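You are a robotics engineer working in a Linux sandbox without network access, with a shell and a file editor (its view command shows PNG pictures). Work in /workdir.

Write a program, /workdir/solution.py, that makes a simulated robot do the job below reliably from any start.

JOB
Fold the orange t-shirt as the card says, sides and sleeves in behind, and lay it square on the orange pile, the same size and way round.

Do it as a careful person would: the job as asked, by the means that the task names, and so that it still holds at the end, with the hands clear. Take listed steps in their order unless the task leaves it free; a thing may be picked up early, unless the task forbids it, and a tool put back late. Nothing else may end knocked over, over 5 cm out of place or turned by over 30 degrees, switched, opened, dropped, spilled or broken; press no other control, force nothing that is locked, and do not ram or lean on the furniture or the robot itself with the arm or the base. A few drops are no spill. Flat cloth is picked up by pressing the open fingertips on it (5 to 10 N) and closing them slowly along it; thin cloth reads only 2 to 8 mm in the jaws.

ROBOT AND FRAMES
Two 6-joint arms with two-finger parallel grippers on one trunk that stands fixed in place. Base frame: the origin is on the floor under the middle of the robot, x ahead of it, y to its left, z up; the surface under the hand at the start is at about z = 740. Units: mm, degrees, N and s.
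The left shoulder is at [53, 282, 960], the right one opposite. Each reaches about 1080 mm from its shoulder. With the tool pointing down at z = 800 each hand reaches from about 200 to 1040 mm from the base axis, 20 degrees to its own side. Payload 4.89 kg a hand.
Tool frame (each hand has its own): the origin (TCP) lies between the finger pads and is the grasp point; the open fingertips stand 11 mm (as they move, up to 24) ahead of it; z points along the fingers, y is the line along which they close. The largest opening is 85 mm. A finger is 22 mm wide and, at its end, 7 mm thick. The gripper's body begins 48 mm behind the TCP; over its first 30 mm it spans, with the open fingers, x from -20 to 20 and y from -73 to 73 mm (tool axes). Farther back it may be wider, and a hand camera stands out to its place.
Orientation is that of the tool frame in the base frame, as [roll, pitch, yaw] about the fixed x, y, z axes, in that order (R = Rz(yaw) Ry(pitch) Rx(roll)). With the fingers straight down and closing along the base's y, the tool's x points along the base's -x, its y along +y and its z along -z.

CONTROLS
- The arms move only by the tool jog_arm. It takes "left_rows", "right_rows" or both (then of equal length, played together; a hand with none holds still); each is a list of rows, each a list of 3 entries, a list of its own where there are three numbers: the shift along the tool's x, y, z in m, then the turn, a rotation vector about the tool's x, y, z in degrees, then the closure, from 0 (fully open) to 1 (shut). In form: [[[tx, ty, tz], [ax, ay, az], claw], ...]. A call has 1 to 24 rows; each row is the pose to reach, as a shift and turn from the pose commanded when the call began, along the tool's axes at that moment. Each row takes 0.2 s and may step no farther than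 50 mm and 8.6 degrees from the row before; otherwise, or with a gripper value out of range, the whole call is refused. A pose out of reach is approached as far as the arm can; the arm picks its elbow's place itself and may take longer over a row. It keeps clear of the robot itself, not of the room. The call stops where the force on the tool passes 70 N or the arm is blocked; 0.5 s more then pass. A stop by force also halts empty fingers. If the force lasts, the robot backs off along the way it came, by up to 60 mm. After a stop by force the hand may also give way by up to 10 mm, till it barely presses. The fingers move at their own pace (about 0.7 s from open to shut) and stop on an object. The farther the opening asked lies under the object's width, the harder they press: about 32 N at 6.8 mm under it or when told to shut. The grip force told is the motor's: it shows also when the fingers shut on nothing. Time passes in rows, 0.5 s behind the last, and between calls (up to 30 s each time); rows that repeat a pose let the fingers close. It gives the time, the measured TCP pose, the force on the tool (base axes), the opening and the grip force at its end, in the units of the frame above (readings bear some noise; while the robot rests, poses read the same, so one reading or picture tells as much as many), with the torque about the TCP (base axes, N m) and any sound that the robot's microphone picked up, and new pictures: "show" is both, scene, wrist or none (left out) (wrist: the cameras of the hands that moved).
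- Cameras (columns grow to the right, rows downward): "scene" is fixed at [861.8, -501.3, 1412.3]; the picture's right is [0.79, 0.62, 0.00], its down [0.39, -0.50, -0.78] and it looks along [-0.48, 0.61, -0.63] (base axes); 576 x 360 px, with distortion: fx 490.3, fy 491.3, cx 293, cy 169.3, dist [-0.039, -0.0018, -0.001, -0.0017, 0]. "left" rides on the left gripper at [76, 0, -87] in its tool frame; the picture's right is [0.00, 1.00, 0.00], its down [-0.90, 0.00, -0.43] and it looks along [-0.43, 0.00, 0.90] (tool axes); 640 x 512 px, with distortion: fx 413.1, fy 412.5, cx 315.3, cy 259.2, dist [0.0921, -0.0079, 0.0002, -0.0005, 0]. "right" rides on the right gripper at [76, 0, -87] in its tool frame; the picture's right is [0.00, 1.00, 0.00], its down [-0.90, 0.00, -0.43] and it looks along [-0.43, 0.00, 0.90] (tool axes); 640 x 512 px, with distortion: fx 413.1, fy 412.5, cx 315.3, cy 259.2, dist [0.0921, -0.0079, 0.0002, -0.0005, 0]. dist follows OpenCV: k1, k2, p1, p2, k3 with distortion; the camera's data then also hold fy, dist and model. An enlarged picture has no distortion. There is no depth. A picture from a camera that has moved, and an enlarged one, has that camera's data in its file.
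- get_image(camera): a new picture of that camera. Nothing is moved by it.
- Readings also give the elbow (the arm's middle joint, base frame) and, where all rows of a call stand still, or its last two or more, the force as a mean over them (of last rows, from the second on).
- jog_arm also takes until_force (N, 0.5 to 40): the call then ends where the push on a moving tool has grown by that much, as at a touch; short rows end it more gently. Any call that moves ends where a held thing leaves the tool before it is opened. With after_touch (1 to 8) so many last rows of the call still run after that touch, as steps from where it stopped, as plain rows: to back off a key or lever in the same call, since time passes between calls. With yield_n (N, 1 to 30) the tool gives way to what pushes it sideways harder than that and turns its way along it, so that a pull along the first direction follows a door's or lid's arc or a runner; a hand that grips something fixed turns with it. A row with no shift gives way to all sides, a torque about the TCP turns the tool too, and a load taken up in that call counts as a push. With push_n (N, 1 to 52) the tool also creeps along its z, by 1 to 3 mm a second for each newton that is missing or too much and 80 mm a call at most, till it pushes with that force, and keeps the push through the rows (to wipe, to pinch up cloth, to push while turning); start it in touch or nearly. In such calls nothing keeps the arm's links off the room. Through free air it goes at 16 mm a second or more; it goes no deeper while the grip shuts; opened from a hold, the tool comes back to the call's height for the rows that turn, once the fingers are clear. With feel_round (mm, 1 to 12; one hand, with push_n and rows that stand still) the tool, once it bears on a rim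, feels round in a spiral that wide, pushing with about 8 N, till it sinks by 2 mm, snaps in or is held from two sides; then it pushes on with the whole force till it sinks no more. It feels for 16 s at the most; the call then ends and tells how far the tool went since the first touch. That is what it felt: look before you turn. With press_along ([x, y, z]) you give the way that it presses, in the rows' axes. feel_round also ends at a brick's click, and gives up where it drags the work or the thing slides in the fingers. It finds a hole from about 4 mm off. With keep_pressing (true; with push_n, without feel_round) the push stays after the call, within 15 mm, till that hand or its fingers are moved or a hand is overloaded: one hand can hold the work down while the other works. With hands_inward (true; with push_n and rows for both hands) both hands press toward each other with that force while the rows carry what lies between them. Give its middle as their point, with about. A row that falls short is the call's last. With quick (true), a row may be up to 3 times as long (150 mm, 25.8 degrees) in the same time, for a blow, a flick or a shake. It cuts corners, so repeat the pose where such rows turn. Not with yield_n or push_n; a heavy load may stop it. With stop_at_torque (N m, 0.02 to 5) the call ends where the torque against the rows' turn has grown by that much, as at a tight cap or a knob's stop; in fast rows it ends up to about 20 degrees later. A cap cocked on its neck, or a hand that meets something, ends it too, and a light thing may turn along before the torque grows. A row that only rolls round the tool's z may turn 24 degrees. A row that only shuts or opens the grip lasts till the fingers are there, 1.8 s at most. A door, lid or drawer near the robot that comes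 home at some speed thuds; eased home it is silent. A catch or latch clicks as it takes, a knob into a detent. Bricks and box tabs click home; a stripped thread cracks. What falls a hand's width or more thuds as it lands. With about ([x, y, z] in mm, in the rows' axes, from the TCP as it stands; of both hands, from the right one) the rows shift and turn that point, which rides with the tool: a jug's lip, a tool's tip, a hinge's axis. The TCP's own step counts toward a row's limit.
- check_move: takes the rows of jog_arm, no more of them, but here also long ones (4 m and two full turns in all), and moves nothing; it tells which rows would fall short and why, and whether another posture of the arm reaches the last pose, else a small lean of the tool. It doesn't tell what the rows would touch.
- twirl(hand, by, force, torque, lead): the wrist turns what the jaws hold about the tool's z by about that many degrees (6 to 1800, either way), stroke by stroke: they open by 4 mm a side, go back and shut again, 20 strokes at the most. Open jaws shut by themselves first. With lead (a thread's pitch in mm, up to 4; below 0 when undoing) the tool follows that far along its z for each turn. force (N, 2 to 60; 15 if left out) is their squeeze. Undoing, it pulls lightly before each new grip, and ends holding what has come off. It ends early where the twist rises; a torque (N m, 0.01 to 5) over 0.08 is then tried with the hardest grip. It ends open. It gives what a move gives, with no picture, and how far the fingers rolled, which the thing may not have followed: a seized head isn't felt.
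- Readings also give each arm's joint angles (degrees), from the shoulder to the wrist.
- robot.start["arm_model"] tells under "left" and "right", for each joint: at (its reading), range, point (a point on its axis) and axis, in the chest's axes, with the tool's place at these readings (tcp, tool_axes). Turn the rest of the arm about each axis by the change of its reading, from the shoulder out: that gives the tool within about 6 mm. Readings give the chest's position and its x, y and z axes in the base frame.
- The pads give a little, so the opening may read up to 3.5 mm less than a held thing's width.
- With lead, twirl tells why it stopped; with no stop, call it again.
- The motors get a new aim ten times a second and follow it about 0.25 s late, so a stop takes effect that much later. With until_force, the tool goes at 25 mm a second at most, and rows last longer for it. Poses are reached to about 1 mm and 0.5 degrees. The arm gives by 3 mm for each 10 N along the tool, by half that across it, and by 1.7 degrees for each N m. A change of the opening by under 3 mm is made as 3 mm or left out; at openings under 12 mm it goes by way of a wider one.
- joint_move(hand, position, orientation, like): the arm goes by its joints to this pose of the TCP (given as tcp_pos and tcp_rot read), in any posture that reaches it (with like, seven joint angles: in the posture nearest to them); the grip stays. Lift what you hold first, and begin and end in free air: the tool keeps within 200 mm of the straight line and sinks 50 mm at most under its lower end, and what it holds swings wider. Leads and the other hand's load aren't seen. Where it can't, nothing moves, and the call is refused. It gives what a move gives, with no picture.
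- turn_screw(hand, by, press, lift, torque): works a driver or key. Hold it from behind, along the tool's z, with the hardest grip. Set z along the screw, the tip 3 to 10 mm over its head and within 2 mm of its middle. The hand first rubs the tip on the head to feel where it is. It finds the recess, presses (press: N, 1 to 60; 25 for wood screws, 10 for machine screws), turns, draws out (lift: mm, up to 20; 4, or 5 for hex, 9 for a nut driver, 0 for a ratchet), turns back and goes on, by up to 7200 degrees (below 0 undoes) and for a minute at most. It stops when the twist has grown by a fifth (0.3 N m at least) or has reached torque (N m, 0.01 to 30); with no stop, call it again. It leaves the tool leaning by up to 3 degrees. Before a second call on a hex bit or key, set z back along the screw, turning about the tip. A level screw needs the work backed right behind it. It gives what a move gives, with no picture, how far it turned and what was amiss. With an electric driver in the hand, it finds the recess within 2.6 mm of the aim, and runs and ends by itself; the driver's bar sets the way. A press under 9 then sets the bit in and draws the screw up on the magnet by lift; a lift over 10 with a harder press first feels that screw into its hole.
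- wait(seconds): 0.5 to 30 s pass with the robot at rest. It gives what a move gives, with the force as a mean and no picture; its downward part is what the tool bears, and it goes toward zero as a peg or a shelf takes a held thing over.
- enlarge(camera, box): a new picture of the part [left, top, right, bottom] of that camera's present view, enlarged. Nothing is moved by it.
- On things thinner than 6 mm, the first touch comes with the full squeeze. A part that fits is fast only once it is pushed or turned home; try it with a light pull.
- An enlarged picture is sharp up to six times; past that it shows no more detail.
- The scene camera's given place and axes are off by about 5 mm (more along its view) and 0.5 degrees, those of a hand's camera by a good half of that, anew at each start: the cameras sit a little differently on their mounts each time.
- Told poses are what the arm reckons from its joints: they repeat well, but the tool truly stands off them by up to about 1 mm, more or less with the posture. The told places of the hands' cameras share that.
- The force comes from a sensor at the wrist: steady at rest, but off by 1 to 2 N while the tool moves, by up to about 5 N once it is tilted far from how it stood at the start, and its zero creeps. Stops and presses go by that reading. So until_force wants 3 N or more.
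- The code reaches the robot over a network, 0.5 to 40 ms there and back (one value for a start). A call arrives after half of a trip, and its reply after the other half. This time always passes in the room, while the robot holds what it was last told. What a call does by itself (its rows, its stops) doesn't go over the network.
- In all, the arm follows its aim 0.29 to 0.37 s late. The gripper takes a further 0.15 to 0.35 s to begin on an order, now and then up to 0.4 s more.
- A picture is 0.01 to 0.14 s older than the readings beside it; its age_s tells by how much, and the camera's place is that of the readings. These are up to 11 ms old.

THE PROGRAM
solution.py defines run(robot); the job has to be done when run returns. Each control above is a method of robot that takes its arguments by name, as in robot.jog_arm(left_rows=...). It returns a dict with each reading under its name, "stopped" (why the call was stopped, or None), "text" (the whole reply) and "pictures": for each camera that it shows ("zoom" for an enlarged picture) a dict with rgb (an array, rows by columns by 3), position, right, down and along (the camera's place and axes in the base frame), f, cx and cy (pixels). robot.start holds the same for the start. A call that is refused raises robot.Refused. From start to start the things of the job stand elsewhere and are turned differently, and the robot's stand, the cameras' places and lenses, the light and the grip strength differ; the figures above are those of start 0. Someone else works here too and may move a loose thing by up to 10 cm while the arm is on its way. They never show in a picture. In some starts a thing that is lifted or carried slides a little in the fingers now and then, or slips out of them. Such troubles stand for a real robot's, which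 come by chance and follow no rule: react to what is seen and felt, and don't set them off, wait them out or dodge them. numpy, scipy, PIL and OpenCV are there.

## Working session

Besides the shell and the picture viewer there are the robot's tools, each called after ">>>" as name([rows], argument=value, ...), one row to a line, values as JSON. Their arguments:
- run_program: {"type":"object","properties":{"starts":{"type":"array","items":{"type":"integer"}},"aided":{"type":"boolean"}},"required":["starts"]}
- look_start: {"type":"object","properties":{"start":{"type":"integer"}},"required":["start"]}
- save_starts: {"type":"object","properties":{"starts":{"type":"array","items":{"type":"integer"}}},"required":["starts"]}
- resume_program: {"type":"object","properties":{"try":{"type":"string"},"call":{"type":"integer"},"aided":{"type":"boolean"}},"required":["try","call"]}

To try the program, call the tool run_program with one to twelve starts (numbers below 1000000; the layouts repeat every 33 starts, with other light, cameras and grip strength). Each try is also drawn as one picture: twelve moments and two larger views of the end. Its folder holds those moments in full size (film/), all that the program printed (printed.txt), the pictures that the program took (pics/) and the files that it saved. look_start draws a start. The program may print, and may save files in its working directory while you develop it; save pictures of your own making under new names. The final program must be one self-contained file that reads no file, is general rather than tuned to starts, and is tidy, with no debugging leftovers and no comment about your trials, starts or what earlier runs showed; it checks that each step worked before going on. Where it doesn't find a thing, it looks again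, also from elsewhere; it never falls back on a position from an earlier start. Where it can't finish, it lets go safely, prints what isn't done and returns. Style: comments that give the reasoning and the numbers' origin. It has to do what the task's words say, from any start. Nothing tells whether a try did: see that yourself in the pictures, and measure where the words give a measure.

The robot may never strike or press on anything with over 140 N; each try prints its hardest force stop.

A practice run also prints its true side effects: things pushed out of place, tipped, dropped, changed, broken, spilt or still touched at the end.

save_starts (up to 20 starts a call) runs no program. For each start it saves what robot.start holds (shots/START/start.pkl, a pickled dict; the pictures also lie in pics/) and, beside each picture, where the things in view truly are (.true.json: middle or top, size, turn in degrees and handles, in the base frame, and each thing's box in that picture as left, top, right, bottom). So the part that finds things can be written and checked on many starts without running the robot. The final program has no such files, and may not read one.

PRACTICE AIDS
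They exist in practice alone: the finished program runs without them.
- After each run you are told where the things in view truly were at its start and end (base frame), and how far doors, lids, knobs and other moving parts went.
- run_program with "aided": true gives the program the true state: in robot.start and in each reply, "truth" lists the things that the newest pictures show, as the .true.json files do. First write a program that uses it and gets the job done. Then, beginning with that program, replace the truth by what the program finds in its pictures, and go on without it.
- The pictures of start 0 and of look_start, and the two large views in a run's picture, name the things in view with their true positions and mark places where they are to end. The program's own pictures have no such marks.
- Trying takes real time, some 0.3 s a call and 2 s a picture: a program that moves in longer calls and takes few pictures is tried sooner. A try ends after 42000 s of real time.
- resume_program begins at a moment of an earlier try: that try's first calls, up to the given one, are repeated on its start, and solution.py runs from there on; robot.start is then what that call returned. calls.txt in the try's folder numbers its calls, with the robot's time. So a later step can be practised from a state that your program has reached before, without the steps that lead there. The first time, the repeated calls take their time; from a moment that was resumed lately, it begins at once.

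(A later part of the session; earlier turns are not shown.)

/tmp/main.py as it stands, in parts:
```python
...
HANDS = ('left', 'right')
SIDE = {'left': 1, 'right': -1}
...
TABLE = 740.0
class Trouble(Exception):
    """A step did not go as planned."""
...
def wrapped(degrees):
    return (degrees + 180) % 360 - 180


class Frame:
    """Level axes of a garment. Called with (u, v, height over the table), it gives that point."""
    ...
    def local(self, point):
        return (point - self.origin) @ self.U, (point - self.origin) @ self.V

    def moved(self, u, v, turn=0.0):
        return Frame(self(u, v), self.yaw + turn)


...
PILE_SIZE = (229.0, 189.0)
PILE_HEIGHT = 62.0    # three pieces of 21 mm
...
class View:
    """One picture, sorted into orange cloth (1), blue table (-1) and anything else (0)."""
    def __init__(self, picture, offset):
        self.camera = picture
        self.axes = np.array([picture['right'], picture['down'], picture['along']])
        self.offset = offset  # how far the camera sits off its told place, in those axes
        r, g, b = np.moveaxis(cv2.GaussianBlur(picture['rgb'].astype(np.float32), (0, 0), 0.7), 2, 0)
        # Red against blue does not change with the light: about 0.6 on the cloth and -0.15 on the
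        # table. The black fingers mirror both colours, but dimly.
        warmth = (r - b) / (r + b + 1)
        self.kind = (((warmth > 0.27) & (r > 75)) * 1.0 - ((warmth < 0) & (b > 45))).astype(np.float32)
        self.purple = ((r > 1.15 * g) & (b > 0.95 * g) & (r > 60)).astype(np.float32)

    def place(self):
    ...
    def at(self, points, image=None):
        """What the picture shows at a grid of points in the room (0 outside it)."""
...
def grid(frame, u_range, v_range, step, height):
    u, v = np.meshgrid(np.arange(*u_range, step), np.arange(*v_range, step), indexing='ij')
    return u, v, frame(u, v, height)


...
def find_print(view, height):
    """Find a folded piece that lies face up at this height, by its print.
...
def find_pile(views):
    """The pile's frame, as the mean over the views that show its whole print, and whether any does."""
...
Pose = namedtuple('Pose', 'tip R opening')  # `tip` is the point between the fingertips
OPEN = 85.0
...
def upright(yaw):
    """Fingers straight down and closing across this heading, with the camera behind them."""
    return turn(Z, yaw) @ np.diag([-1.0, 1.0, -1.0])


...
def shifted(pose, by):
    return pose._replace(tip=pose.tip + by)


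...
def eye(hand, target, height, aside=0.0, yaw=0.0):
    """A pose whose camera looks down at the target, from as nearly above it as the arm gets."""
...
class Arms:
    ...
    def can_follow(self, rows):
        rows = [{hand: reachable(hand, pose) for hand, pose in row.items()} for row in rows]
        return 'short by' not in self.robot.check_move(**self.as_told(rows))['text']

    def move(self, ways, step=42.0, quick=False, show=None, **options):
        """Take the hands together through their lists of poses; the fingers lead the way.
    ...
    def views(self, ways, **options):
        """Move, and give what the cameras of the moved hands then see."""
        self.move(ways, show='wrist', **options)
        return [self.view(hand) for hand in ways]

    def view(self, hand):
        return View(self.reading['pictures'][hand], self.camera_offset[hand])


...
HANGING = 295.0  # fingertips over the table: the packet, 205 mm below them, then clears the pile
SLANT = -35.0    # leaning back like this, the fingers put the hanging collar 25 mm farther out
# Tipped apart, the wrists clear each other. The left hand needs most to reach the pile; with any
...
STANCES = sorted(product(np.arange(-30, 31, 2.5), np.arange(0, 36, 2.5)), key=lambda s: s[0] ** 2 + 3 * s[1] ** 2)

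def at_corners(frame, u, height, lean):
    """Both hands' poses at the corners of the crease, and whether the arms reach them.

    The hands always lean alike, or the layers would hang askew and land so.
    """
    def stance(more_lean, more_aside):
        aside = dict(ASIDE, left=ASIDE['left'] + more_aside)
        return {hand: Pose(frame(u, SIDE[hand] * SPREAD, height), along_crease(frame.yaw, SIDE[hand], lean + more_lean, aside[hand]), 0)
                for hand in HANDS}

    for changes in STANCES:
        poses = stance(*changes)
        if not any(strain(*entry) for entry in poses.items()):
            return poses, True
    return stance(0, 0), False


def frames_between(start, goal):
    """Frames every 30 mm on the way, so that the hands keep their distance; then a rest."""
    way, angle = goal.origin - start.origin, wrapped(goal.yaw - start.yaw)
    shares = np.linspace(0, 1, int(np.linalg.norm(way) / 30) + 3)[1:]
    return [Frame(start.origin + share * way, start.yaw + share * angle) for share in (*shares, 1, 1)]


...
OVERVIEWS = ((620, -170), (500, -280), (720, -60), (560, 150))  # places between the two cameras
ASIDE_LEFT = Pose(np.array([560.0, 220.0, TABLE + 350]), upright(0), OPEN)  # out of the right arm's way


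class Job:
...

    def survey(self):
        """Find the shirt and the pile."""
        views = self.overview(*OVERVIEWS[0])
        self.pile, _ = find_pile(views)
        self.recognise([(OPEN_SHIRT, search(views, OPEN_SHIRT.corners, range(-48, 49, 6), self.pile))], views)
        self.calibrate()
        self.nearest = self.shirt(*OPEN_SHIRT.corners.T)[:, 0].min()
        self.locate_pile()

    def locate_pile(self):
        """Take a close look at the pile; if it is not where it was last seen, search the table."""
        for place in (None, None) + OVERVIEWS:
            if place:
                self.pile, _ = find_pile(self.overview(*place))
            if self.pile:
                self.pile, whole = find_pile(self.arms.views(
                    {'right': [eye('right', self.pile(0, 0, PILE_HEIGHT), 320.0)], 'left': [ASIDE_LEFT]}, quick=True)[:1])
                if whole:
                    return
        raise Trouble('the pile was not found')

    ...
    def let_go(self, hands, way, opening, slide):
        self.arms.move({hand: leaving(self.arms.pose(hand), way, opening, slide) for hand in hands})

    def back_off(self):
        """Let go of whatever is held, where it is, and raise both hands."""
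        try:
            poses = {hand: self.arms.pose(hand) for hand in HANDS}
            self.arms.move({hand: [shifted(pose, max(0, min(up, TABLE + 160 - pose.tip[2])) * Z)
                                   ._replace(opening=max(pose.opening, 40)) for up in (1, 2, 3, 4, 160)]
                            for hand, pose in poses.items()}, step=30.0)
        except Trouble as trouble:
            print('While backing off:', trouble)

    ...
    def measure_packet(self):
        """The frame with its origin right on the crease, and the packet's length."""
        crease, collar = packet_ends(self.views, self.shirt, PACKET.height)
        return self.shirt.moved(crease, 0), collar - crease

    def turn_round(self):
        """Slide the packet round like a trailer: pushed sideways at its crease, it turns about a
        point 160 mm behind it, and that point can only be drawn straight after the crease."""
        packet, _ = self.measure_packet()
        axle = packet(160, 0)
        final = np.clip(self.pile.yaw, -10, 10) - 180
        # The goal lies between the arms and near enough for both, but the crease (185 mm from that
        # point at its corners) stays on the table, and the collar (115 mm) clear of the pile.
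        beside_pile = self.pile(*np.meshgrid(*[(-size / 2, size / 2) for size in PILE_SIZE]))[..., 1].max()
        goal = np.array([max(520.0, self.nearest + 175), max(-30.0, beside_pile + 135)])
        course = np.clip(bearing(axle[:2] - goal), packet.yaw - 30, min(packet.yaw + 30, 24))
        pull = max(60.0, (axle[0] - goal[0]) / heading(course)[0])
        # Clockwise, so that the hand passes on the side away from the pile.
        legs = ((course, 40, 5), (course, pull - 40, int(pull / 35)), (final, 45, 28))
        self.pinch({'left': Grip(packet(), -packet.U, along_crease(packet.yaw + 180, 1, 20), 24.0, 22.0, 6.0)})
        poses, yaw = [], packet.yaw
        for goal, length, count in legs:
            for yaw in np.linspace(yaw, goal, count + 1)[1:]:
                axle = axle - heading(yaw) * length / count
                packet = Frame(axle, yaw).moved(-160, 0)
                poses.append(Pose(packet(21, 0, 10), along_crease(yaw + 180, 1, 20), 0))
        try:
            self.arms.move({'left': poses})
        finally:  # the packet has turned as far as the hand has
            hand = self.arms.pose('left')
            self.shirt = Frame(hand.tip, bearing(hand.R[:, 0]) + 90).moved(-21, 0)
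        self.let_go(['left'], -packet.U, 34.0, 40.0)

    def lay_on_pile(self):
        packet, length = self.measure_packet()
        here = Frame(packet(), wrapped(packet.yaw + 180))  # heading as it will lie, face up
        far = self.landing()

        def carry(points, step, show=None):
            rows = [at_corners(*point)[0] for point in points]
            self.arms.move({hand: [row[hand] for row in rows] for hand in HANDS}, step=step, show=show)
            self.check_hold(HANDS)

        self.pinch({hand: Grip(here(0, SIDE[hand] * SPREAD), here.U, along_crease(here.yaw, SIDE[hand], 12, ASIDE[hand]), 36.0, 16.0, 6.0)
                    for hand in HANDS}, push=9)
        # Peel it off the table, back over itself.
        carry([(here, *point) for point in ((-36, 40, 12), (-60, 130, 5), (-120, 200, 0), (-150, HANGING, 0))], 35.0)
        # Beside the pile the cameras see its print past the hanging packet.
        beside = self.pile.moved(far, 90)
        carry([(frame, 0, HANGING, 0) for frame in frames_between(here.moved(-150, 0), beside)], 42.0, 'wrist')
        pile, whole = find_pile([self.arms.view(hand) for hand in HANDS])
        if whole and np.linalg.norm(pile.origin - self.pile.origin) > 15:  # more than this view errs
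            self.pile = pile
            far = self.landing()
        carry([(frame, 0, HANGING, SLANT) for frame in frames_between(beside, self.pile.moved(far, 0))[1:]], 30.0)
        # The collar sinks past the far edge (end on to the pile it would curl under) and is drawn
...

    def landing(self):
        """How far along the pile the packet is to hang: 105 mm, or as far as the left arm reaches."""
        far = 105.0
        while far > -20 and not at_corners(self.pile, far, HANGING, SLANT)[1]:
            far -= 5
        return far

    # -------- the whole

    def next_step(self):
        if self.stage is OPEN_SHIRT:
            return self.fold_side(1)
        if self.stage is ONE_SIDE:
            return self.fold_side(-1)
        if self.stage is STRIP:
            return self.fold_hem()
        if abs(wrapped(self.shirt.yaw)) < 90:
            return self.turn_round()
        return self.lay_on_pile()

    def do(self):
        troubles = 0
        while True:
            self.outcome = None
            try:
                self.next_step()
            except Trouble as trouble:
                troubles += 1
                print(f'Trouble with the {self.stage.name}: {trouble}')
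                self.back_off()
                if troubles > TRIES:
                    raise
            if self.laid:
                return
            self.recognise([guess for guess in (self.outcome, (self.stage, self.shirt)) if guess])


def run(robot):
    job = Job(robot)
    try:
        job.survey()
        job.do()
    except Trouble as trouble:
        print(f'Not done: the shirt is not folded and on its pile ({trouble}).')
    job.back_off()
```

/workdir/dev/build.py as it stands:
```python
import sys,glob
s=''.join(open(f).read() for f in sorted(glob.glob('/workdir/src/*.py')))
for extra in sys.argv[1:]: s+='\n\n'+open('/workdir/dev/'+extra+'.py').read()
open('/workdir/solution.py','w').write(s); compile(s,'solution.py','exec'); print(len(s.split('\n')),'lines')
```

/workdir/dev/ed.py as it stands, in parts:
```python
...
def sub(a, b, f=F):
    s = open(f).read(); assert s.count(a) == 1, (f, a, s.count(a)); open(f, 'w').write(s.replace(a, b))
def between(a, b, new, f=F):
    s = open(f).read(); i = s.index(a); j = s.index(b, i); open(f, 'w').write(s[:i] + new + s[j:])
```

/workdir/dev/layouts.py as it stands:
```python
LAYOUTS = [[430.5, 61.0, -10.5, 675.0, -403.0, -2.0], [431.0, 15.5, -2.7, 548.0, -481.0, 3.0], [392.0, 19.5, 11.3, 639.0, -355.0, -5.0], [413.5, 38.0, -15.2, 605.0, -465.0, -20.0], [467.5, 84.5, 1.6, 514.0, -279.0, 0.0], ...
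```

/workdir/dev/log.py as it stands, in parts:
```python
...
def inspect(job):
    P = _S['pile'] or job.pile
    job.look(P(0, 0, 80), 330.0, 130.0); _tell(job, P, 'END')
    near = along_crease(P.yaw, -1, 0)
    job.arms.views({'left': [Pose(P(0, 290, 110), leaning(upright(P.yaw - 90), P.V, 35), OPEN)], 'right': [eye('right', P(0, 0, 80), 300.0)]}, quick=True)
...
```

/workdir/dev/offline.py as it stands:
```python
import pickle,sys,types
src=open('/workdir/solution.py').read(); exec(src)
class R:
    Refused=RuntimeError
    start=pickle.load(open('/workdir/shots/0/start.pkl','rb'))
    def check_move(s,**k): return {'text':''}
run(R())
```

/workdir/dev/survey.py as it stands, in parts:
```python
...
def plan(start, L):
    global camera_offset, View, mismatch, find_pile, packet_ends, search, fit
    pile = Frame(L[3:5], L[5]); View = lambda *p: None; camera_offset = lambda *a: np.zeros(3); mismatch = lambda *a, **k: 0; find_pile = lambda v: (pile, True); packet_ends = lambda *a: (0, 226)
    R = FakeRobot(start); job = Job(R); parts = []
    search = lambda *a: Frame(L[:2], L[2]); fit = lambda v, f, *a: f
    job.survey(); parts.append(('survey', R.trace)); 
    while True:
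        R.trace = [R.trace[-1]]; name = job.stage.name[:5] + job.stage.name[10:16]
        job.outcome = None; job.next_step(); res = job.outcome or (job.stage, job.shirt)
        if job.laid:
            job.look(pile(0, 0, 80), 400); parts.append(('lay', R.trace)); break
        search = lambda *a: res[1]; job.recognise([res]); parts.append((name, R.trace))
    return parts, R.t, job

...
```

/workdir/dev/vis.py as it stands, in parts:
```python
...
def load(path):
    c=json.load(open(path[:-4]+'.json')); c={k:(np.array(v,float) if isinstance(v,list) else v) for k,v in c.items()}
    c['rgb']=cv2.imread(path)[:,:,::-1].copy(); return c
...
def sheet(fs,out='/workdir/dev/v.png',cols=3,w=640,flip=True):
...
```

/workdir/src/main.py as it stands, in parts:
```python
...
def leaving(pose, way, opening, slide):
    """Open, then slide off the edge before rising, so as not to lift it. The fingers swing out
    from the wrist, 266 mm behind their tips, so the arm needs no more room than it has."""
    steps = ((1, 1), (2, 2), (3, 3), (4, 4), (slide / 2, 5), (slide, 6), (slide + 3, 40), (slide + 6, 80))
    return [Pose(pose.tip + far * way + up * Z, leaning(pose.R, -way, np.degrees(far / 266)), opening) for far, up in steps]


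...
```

```bash
cd /workdir && ls runs/038_start3/pics | grep png | tail -12; ls runs/038_start16/pics | grep png | tail -12; ls runs/038_start17/pics | grep png | tail -22; cat dev/vis.py
```

```text
041_left.png
041_right.png
042_left.png
042_right.png
043_left.png
043_right.png
049_left.png
049_right.png
057_left.png
057_right.png
059_left.png
059_right.png
040_left.png
040_right.png
041_left.png
041_right.png
042_left.png
042_right.png
048_left.png
048_right.png
056_left.png
056_right.png
058_left.png
058_right.png
025_right.png
032_left.png
032_right.png
033_left.png
042_left.png
042_right.png
043_left.png
043_right.png
044_left.png
044_right.png
050_left.png
050_right.png
060_left.png
060_right.png
062_left.png
062_right.png
063_left.png
063_right.png
065_left.png
065_right.png
067_left.png
067_right.png
import numpy as np, cv2, json, glob, sys, os
def load(path):
    c=json.load(open(path[:-4]+'.json')); c={k:(np.array(v,float) if isinstance(v,list) else v) for k,v in c.items()}
    c['rgb']=cv2.imread(path)[:,:,::-1].copy(); return c
def project(c,P):
    d=np.asarray(P,float)-c['position']; z=d@c['along']; x=d@c['right']/z; y=d@c['down']/z
    k1,k2,p1,p2,k3=c.get('dist',[0]*5); r2=x*x+y*y; g=1+k1*r2+k2*r2*r2+k3*r2**3
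    xd=x*g+2*p1*x*y+p2*(r2+2*x*x); yd=y*g+p1*(r2+2*y*y)+2*p2*x*y
    u=c['f']*xd+c['cx']; v=c.get('fy',c['f'])*yd+c['cy']; bad=(z<=0)|(r2>2)
    return np.where(bad,-1e4,u),np.where(bad,-1e4,v)
def ortho(c,ctr,z,half=(300,300),ang=0,s=1.0):
    a=np.radians(ang); U=np.array([np.cos(a),np.sin(a),0]); V=np.array([-np.sin(a),np.cos(a),0])
    uu,vv=np.meshgrid(np.arange(half[0],-half[0],-1/s),np.arange(half[1],-half[1],-1/s),indexing='ij')
    P=np.array([ctr[0],ctr[1],z])+uu[...,None]*U+vv[...,None]*V
    u,v=project(c,P); return cv2.remap(c['rgb'],u.astype('f4'),v.astype('f4'),cv2.INTER_LINEAR)
def sheet(fs,out='/workdir/dev/v.png',cols=3,w=640,flip=True):
    ims=[]
    for f in fs:
        im=cv2.imread(f)
        if flip and 'scene' not in f and 'film' not in f: im=im[::-1,::-1]
        h=int(w*0.8); sc=min(w/im.shape[1],h/im.shape[0]); im=cv2.resize(im,None,fx=sc,fy=sc,interpolation=cv2.INTER_AREA)
        o=np.zeros((h,w,3),'u1'); o[:im.shape[0],:im.shape[1]]=im[:h,:w]
        cv2.putText(o,os.path.basename(f)[:-4],(5,18),0,0.6,(255,255,255),2); ims.append(o)
    while len(ims)%cols: ims.append(ims[0]*0)
    cv2.imwrite(out,np.vstack([np.hstack(ims[i:i+cols]) for i in range(0,len(ims),cols)]))
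if __name__=='__main__':
    run=sorted(glob.glob('/workdir/runs/*'))[-1] if sys.argv[1]=='last' else glob.glob('/workdir/runs/'+sys.argv[1]+'*')[0]
    fs=[f for f in sorted(glob.glob(run+'/pics/*.png')) if not os.path.basename(f).startswith('000')]
    pat=sys.argv[2].split(',') if len(sys.argv)>2 else ['left','right','zoom']
    fs=[f for f in fs if any(p in os.path.basename(f) for p in pat)]
    cols=int(sys.argv[3]) if len(sys.argv)>3 else 3
    print(run,len(fs)); sheet(fs,cols=cols,w=min(640,1600//cols))
```

```bash
cd /workdir && python3 -c "
import sys; sys.path.insert(0,'dev')
from vis import *
sheet(['runs/038_start3/pics/049_left.png','runs/038_start16/pics/048_left.png','runs/038_start17/pics/050_left.png','runs/038_start3/pics/049_right.png','runs/038_start16/pics/048_right.png','runs/038_start17/pics/050_right.png'],cols=3,w=520)"
```

```text
(no output)
```

View /workdir/dev/v.png

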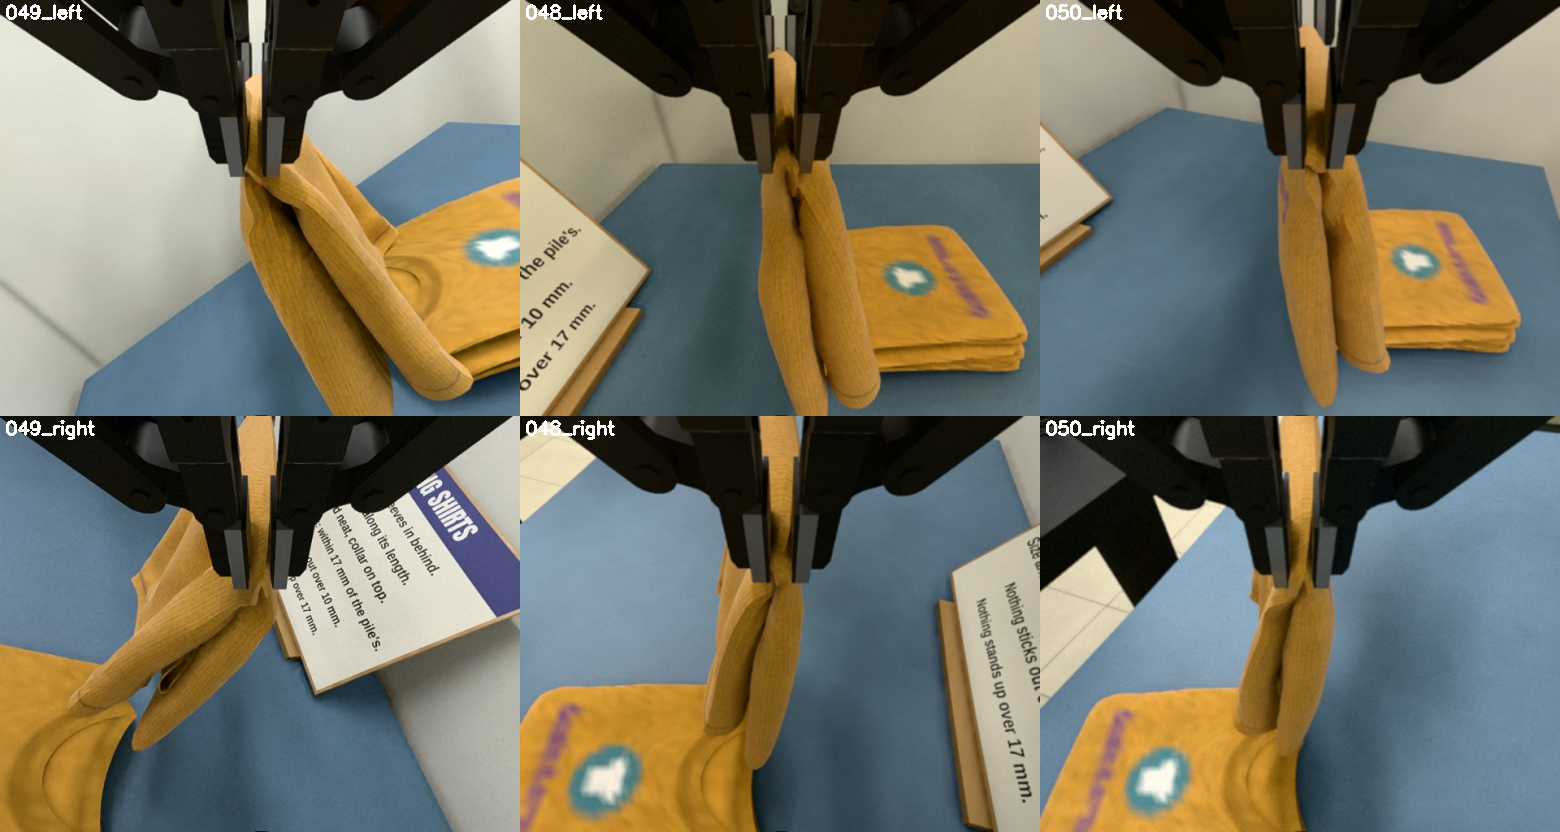

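```bash
cd /workdir && cat > dev/purple.py <<'E'
import sys; sys.path.insert(0,'dev')
from vis import *
from layouts import LAYOUTS
exec(open('src/main.py').read())
def stats(f,k):
    c=load(f); L=LAYOUTS[k]; v=View(c,np.zeros(3)); F=Frame(L[3:5],L[5])
    im=cv2.GaussianBlur(c['rgb'].astype('f4'),(0,0),0.7)
    _,_,P=grid(F,(-85,-55),(-68,68),1.0,60); w=v.at(P,im).reshape(-1,3); w=w[w.sum(1)>0]
    _,_,P=grid(F,(15,30),(-68,68),1.0,60); o=v.at(P,im).reshape(-1,3); o=o[o.sum(1)>0]
    if len(w)<3000: return
    q=w[:,2]/w[:,1]; t=w[np.argsort(-q)[:len(q)//8]].mean(0)
    print(f[-40:], 'orange',np.round(np.median(o,0)), 'b/g %.2f'%np.median(o[:,2]/o[:,1]),'ink',np.round(t),'b/g %.2f r/g %.2f'%(t[2]/t[1],t[0]/t[1]), find_print(v,60)[1])
stats('runs/038_start16/pics/048_left.png',16); stats('runs/038_start17/pics/050_left.png',17)
for k in range(33):
    for f in sorted(glob.glob(f'shots/{k}/pics/*right.png')): stats(f,k)
E
python3 dev/purple.py
```

```text
runs/038_start16/pics/048_left.png orange [186. 129.  38.] b/g 0.29 ink [139.  92.  86.] b/g 0.94 r/g 1.51 False
runs/038_start17/pics/050_left.png orange [176. 126.  54.] b/g 0.42 ink [154. 105. 106.] b/g 1.01 r/g 1.47 True
shots/0/pics/000_right.png orange [163. 119.  37.] b/g 0.32 ink [102.  65.  76.] b/g 1.17 r/g 1.59 True
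shots/2/pics/000_right.png orange [148. 100.  20.] b/g 0.20 ink [119.  71.  75.] b/g 1.05 r/g 1.66 False
shots/3/pics/000_right.png orange [182. 133.  42.] b/g 0.31 ink [160. 113. 126.] b/g 1.12 r/g 1.42 True
shots/5/pics/000_right.png orange [140.  94.  22.] b/g 0.23 ink [94. 55. 58.] b/g 1.06 r/g 1.72 False
shots/6/pics/000_right.png orange [168. 123.  35.] b/g 0.29 ink [123.  82.  94.] b/g 1.14 r/g 1.50 True
shots/7/pics/000_right.png orange [151. 101.  21.] b/g 0.21 ink [107.  61.  69.] b/g 1.14 r/g 1.77 True
shots/8/pics/000_right.png orange [150. 102.  24.] b/g 0.24 ink [128.  82.  90.] b/g 1.10 r/g 1.55 True
shots/9/pics/000_right.png orange [195. 142.  47.] b/g 0.33 ink [160. 113. 126.] b/g 1.12 r/g 1.42 True
shots/12/pics/000_right.png orange [165. 118.  32.] b/g 0.27 ink [141.  97. 108.] b/g 1.12 r/g 1.46 True
shots/16/pics/000_right.png orange [142.  99.  20.] b/g 0.20 ink [106.  66.  72.] b/g 1.09 r/g 1.60 True
shots/20/pics/000_right.png orange [151. 113.  34.] b/g 0.30 ink [105.  72.  84.] b/g 1.15 r/g 1.45 True
shots/23/pics/000_right.png orange [172. 127.  40.] b/g 0.32 ink [139.  99. 114.] b/g 1.15 r/g 1.41 True
shots/25/pics/000_right.png orange [180. 132.  44.] b/g 0.33 ink [124.  83. 102.] b/g 1.23 r/g 1.48 True
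shots/27/pics/000_right.png orange [195. 145.  57.] b/g 0.39 ink [127.  86. 102.] b/g 1.19 r/g 1.48 True
shots/32/pics/000_right.png orange [229. 164.  59.] b/g 0.36 ink [165. 112. 118.] b/g 1.05 r/g 1.47 True
```

```bash
cd /workdir && PYTHONPATH=dev python3 - <<'E'
from ed import *
sub("""        self.purple = ((r > 1.15 * g) & (b > 0.95 * g) & (r > 60)).astype(np.float32)
""","""        # Blue over green is about 0.3 on the cloth and 1.1 on its purple ink; red over green is 1.5 on both.
        self.purple = ((r > 1.25 * g) & (b > 0.72 * g) & (r > 60)).astype(np.float32)
""")
E
cat dev/ed.py; python3 dev/purple.py | awk '{print $1,$NF}'; cat dev/pilecal.py
```

```text
F = '/workdir/src/main.py'
def sub(a, b, f=F):
    s = open(f).read(); assert s.count(a) == 1, (f, a, s.count(a)); open(f, 'w').write(s.replace(a, b))
def between(a, b, new, f=F):
    s = open(f).read(); i = s.index(a); j = s.index(b, i); open(f, 'w').write(s[:i] + new + s[j:])
runs/038_start16/pics/048_left.png True
runs/038_start17/pics/050_left.png True
shots/0/pics/000_right.png True
shots/2/pics/000_right.png True
shots/3/pics/000_right.png True
shots/5/pics/000_right.png False
shots/6/pics/000_right.png True
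shots/7/pics/000_right.png True
shots/8/pics/000_right.png True
shots/9/pics/000_right.png True
shots/12/pics/000_right.png True
shots/16/pics/000_right.png True
shots/20/pics/000_right.png True
shots/23/pics/000_right.png True
shots/25/pics/000_right.png True
shots/27/pics/000_right.png True
shots/32/pics/000_right.png True
import sys; sys.path.insert(0,'dev')
from vis import *
ims=[]
for k in (0,1,2,3,4,7,8,9,10):
    d=f'runs/017_start{k}/'
    T=[t for t in json.load(open(d+'log.json'))[1][1] if 'folded' in t['name']]; t=max(T,key=lambda t:t['centre'][2])
    c=load(d+'pics/002_right.png'); s=1.5
    o=ortho(c,t['centre'],798,(150,125),t['yaw']+90,s)
    hsv=cv2.cvtColor(o,cv2.COLOR_RGB2HSV).astype(float); f=o.astype(float); r,g,b=f[...,0],f[...,1],f[...,2]
    m=((r-b)/(r+b+1)>0.15).astype('u1'); n,l,st,ce=cv2.connectedComponentsWithStats(m); big=(l==1+np.argmax(st[1:,4])).astype('u1')
    cs,_=cv2.findContours(big,cv2.RETR_EXTERNAL,cv2.CHAIN_APPROX_NONE); full=np.zeros_like(big); cv2.drawContours(full,cs,-1,1,-1)
    ys,xs=np.nonzero(full); u=150-ys/s; v=125-xs/s
    L=[np.median([v[(abs(u-a)<1)].max() for a in range(a0,a0+40,3)]) for a0 in (-80,30)]; R=[np.median([v[(abs(u-a)<1)].min() for a in range(a0,a0+40,3)]) for a0 in (-80,30)]
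    hole=(full>0)&(big==0); n,l,st,ce=cv2.connectedComponentsWithStats(hole.astype('u1')); i=1+np.argmax(st[1:,4])
    pur=(full>0)&(b>g)&(r>g)
    P=np.argwhere(pur); e=np.linalg.eigh(np.cov(P.T))[1][:,1]
    print(k,'u %.1f %.1f'%(u.min(),u.max()),'L',np.round(L,1),'R',np.round(R,1),'logo',np.round([150-ce[i][1]/s,125-ce[i][0]/s],1),'dia %.0f'%(2*np.sqrt(st[i,4]/np.pi)/s),'text',np.round([150-P[:,0].mean()/s,125-P[:,1].mean()/s],1),'%.1f'%np.degrees(np.arctan(e[0]/e[1])),len(P),
      'cloth',o[int(190*s),int(60*s)],'table',o[int(280*s),int(125*s)],'teal',o[int(150*s),int(103*s)])
    o=o[:,:,::-1].copy(); cv2.rectangle(o,(int((125-94.5)*s),int((150-114.5)*s)),(int((125+94.5)*s),int((150+114.5)*s)),(0,0,255),1); ims.append(o)
cv2.imwrite('dev/v.png',np.vstack([np.hstack(ims[:4]),np.hstack(ims[4:8])]))
```

```bash
cd /workdir && cat > dev/card.py <<'E'
def run(robot):
    job = Job(robot)
    job.arms.views({'left': [eye('left', Frame((850, 50), 0)(), 600.0)], 'right': [eye('right', Frame((800, -400), 0)(), 600.0)]}, quick=True)
E
python3 dev/build.py card; ls runs/038_start3/pics | head -8;  python3 -c "
import sys; sys.path.insert(0,'dev')
from vis import *
fs=[]
for k in (3,8,16,17): fs+=sorted(glob.glob(f'runs/038_start{k}/pics/*right.png'))[1:2]
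sheet(fs,cols=4,w=400)"
```

```text
860 lines
000_left.json
000_left.png
000_right.json
000_right.png
000_scene.json
000_scene.png
001_left.json
001_left.png
```

View /workdir/dev/v.png

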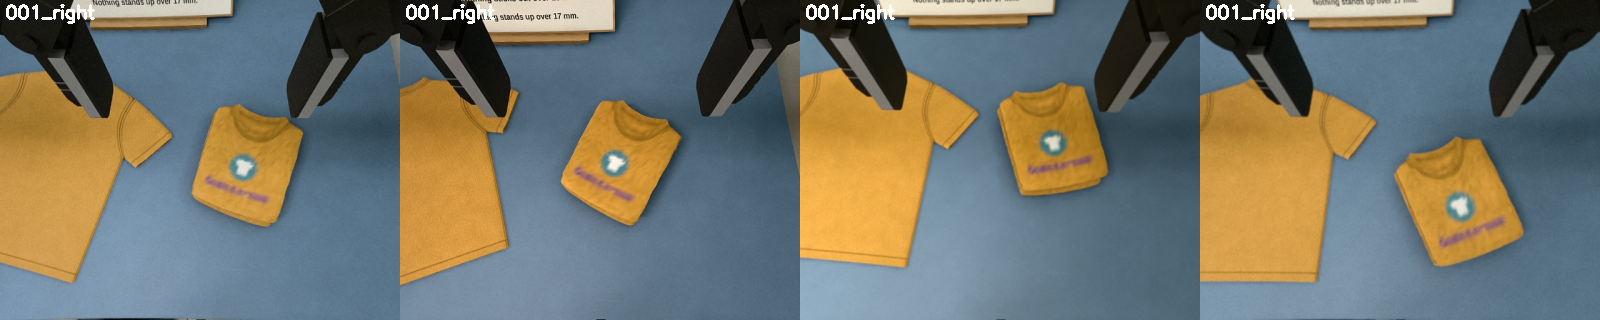

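```bash
cd /workdir && PYTHONPATH=dev python3 - <<'E'
from ed import *
sub("""ASIDE_LEFT = Pose(np.array([560.0, 220.0, TABLE + 350]), upright(0), OPEN)  # out of the right arm's way
""","""PARKED = {hand: Pose(np.array([560.0, y, TABLE + 350]), upright(0), OPEN)  # out of the other arm's way
          for hand, y in zip(HANDS, (220.0, -450.0))}
""")
sub("""                self.pile, whole = find_pile(self.arms.views(
                    {'right': [eye('right', self.pile(0, 0, PILE_HEIGHT), 320.0)], 'left': [ASIDE_LEFT]}, quick=True)[:1])
""","""                self.pile, whole = find_pile([self.view_of_pile()])
""")
sub("""    def survey(self):
""","""    def view_of_pile(self, height=320.0):
        above = eye('right', self.pile(0, 0, PILE_HEIGHT), height)
        return self.arms.views({'right': [above], 'left': [PARKED['left']]}, quick=True)[0]

    def survey(self):
""")
sub("""def at_corners(frame, u, height, lean):""","""def at_corners(frame, u, height, lean, stances=STANCES):""")
sub("""    for changes in STANCES:""","""    for changes in stances:""")
sub("""        legs = ((course, 40, 5), (course, pull - 40, int(pull / 35)), (final, 45, 28))
""","""        legs = [(final, 45, 28)]
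        if packet.yaw > -55:  # else an earlier try has drawn it in and begun the turn
            legs = [(course, 40, 5), (course, pull - 40, int(pull / 35))] + legs
        self.arms.move({'right': [PARKED['right']]}, quick=True)
""")
sub("""        packet, _ = self.measure_packet()
        axle""","""        packet, _ = self.measure_packet()
        packet = Frame(packet(), wrapped(packet.yaw + 90) - 90)
        axle""")
sub("""        if abs(wrapped(self.shirt.yaw)) < 90:""","""        if abs(wrapped(self.shirt.yaw)) < 150:""")
between("        # Beside the pile the cameras see", "    def landing(self):", '''        # Beside the pile, and with upright hands, the cameras see its print past the hanging packet.
        here = here.moved(-150, 0)
        beside = next((v for v in range(90, 300, 30) if at_corners(self.pile.moved(FAR, v), 0, HANGING, 0, STANCES[:1])[1]), 300)
        for goal in (self.pile.moved(FAR, beside), self.pile.moved(FAR + 50, beside + 120)):
            carry([(frame, 0, HANGING, 0) for frame in frames_between(here, goal)], 42.0, 'wrist')
            here = goal
            pile, whole = find_pile([self.arms.view(hand) for hand in HANDS])
            if whole:
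                if np.linalg.norm(pile.origin - self.pile.origin) > 20:  # more than this slanting view errs
                    self.pile = pile
                break
        far = self.landing()
        carry([(frame, 0, HANGING, SLANT) for frame in frames_between(here, self.pile.moved(far, 0))[1:]], 30.0)
        # By a near pile the left wrist would lean into the right arm; keep 8 degrees clear of that.
        ease = next((ease for ease in range(0, 30, 5) if self.can_drape(self.drape(far, length, ease - 8))), 30)
        carry(self.drape(far, length, ease), 22.0)
        self.laid = True
        self.let_go(HANDS, -self.pile.U, 34.0, 40.0)

    def drape(self, far, length, ease):
        """The collar sinks past the far edge (end on to the pile it would curl under) and is drawn
        up over it, which smooths both layers. The crease comes to lie 25 mm beyond the fingertips."""
        return [(self.pile, u, PILE_HEIGHT + height, lean) for u, height, lean in (
            (far, 200, SLANT), (far - 5, 180, SLANT), (min(70, far - 20), 160, SLANT), (min(25, far - 40), 128, SLANT + ease / 2),
            (min(-20, far - 60), 88, SLANT + ease), (-58, 50, ease - 28), (25 - length / 2, 18, ease - 25))]

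    def can_drape(self, points):
        rows = [at_corners(*point)[0] for point in points]
        away = {hand: leaving(rows[-1][hand], -self.pile.U, 34.0, 40.0)[3:] for hand in HANDS}
        return self.arms.can_follow(rows + [dict(zip(HANDS, poses)) for poses in zip(*away.values())])

''')
sub("""        far = self.landing()

        def carry""","""
        def carry""")
sub("""        far = 105.0
""","""        far = FAR
""")
sub("""SLANT = -35.0 ""","""FAR = 105.0      # fingertips beyond the pile's middle, for the collar to hang past its edge
SLANT = -35.0 """)
sub("""            self.arms.move({hand: [shifted(pose, max(0, min(up, TABLE + 160 - pose.tip[2])) * Z)
                                   ._replace(opening=max(pose.opening, 40)) for up in (1, 2, 3, 4, 160)]
                            for hand, pose in poses.items()}, step=30.0)
""","""            self.arms.move({hand: [shifted(pose, np.clip(TABLE + 180 - pose.tip[2], 0, up) * Z + SIDE[hand] * out * Y)
                                   ._replace(opening=max(pose.opening, 40))
                                   for up, out in ((1, 0), (2, 0), (3, 0), (4, 0), (45, 0), (180, 60))]
                            for hand, pose in poses.items()}, step=30.0)
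""")
sub('''    # -------- the whole
''','''    def inspect(self):
        """See by its print whether the new piece lies face up and square on the pile."""
        for height in (340.0, 420.0):
            top, whole = find_print(self.view_of_pile(height), PILE_HEIGHT + 26)
            if whole:
                break
        else:
            raise Trouble('the print on top of the pile does not show in full')
        # The hem fold puts its print 11 mm nearer the middle than that of the other pieces.
        u, v = self.pile.local(top(-11))
        askew = wrapped(top.yaw - self.pile.yaw)
        report = f'it lies {u:.0f} mm along and {v:.0f} mm across from the middle of the pile, turned by {askew:.0f} degrees'
        if max(abs(u), abs(v)) + np.radians(abs(askew)) * PILE_SIZE[1] / 2 > 17:
            raise Trouble(report)
        print(f'The shirt is folded; {report}.')

    # -------- the whole
''')
sub("""            if self.laid:
                return
""","""            if self.laid:
                return self.inspect()
""")
sub("""        print(f'Not done: the shirt is not folded and on its pile ({trouble}).')
    job.back_off()""","""        print(f'Not done: the shirt is not neatly on its pile ({trouble}).')
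        job.back_off()""")
E
sed -i 's/job.look(pile(0, 0, 80), 400)/job.view_of_pile()/' dev/survey.py; python3 dev/build.py survey && python3 dev/offline.py | tail -40
```

```text
952 lines
0 [430.5, 61.0, -10.5, 675.0, -403.0, -2.0] sim 104 s cpu 0.2 turned [736.  -4.] 178
1 [431.0, 15.5, -2.7, 548.0, -481.0, 3.0] sim 104 s cpu 0.2 turned [757.   9.] 183
2 [392.0, 19.5, 11.3, 639.0, -355.0, -5.0] sim 106 s cpu 0.2 turned [690.   6.] 175
3 [413.5, 38.0, -15.2, 605.0, -465.0, -20.0] sim 106 s cpu 0.3 turned [709. -28.] 170
4 [467.5, 84.5, 1.6, 514.0, -279.0, 0.0] sim 102 s cpu 0.2 turned [792.  35.] 180
5 [289.0, -52.5, -2.2, 521.0, -560.0, -25.0] sim 109 s cpu 0.9 turned [685. -33.] 170
6 [390.0, -38.5, 3.4, 703.0, -498.0, 27.0] sim 105 s cpu 0.6 turned [711.  27.] 190
7 [400.0, 43.5, -19.0, 613.0, -468.0, 24.0] sim 106 s cpu 0.2 turned [680.  32.] 190
8 [382.5, -22.0, 18.1, 611.0, -407.0, -28.0] sim 113 s cpu 0.3 turned [676.  -6.] 170
9 [491.0, -74.5, -1.6, 595.0, -422.0, 9.0] sim 102 s cpu 0.2 turned [822.  24.] 189
10 [339.0, 110.5, -16.4, 494.0, -372.0, -10.0] sim 104 s cpu 0.3 turned [678. -25.] 170
11 [398.5, 93.0, 7.1, 624.0, -365.0, -13.0] sim 113 s cpu 0.2 turned [708.  43.] 170
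12 [412.0, -5.5, 9.7, 581.0, -365.0, 0.0] sim 104 s cpu 0.2 turned [715.  -2.] 180
13 [321.5, 64.5, 2.2, 646.0, -420.0, 2.0] sim 105 s cpu 0.2 turned [674.  37.] 182
14 [433.0, 98.0, -16.5, 509.0, -365.0, -7.0] sim 104 s cpu 0.2 turned [722. -17.] 173
15 [356.0, 8.5, 8.5, 557.0, -437.0, 5.0] sim 106 s cpu 0.2 turned [673.  16.] 185
16 [415.5, -23.5, -5.7, 659.0, -474.0, 11.0] sim 104 s cpu 0.3 turned [732.  29.] 190
17 [376.5, -41.5, -1.5, 531.0, -477.0, 20.0] sim 104 s cpu 0.2 turned [705.  28.] 190
18 [498.5, 82.5, 2.3, 599.0, -353.0, -5.0] sim 103 s cpu 0.2 turned [822.  22.] 175
19 [424.0, -111.5, 12.7, 547.0, -443.0, -23.0] sim 106 s cpu 0.2 turned [723. -34.] 170
20 [418.0, -68.5, 1.8, 606.0, -448.0, 16.0] sim 106 s cpu 0.2 turned [746.  27.] 190
21 [334.0, 84.0, 11.5, 523.0, -271.0, 17.0] sim 105 s cpu 0.2 turned [670. 135.] 190
22 [415.5, -46.5, -0.9, 653.0, -503.0, 26.0] sim 107 s cpu 0.4 turned [746.  27.] 190
23 [437.0, 127.0, -18.4, 530.0, -362.0, 4.0] sim 104 s cpu 0.2 turned [717.  22.] 184
24 [405.5, 76.5, 12.7, 584.0, -357.0, -8.0] sim 107 s cpu 0.2 turned [700.  62.] 172
25 [521.0, 83.0, 7.6, 711.0, -395.0, 19.0] sim 106 s cpu 0.2 turned [824.  94.] 190
26 [391.0, -35.0, -3.4, 558.0, -450.0, -5.0] sim 103 s cpu 0.2 turned [720. -16.] 175
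27 [452.5, -73.5, 0.2, 600.0, -395.0, 10.0] sim 102 s cpu 0.2 turned [786.  26.] 190
28 [427.5, 40.5, 5.7, 676.0, -395.0, 0.0] sim 104 s cpu 0.2 turned [741.  12.] 180
29 [378.5, 135.5, 10.8, 521.0, -348.0, 24.0] sim 107 s cpu 0.2 turned [672. 163.] 190
30 [381.0, 74.0, -3.8, 519.0, -397.0, -21.0] sim 104 s cpu 0.3 turned [700. -28.] 170
31 [324.5, 146.0, -7.4, 604.0, -409.0, 27.0] sim 104 s cpu 0.2 turned [670.  87.] 190
32 [486.0, -104.5, 3.4, 805.0, -470.0, 19.0] sim 105 s cpu 2.1 turned [808.  27.] 190
```

```bash
cd /workdir && python3 dev/build.py log
```

```text
963 lines
```

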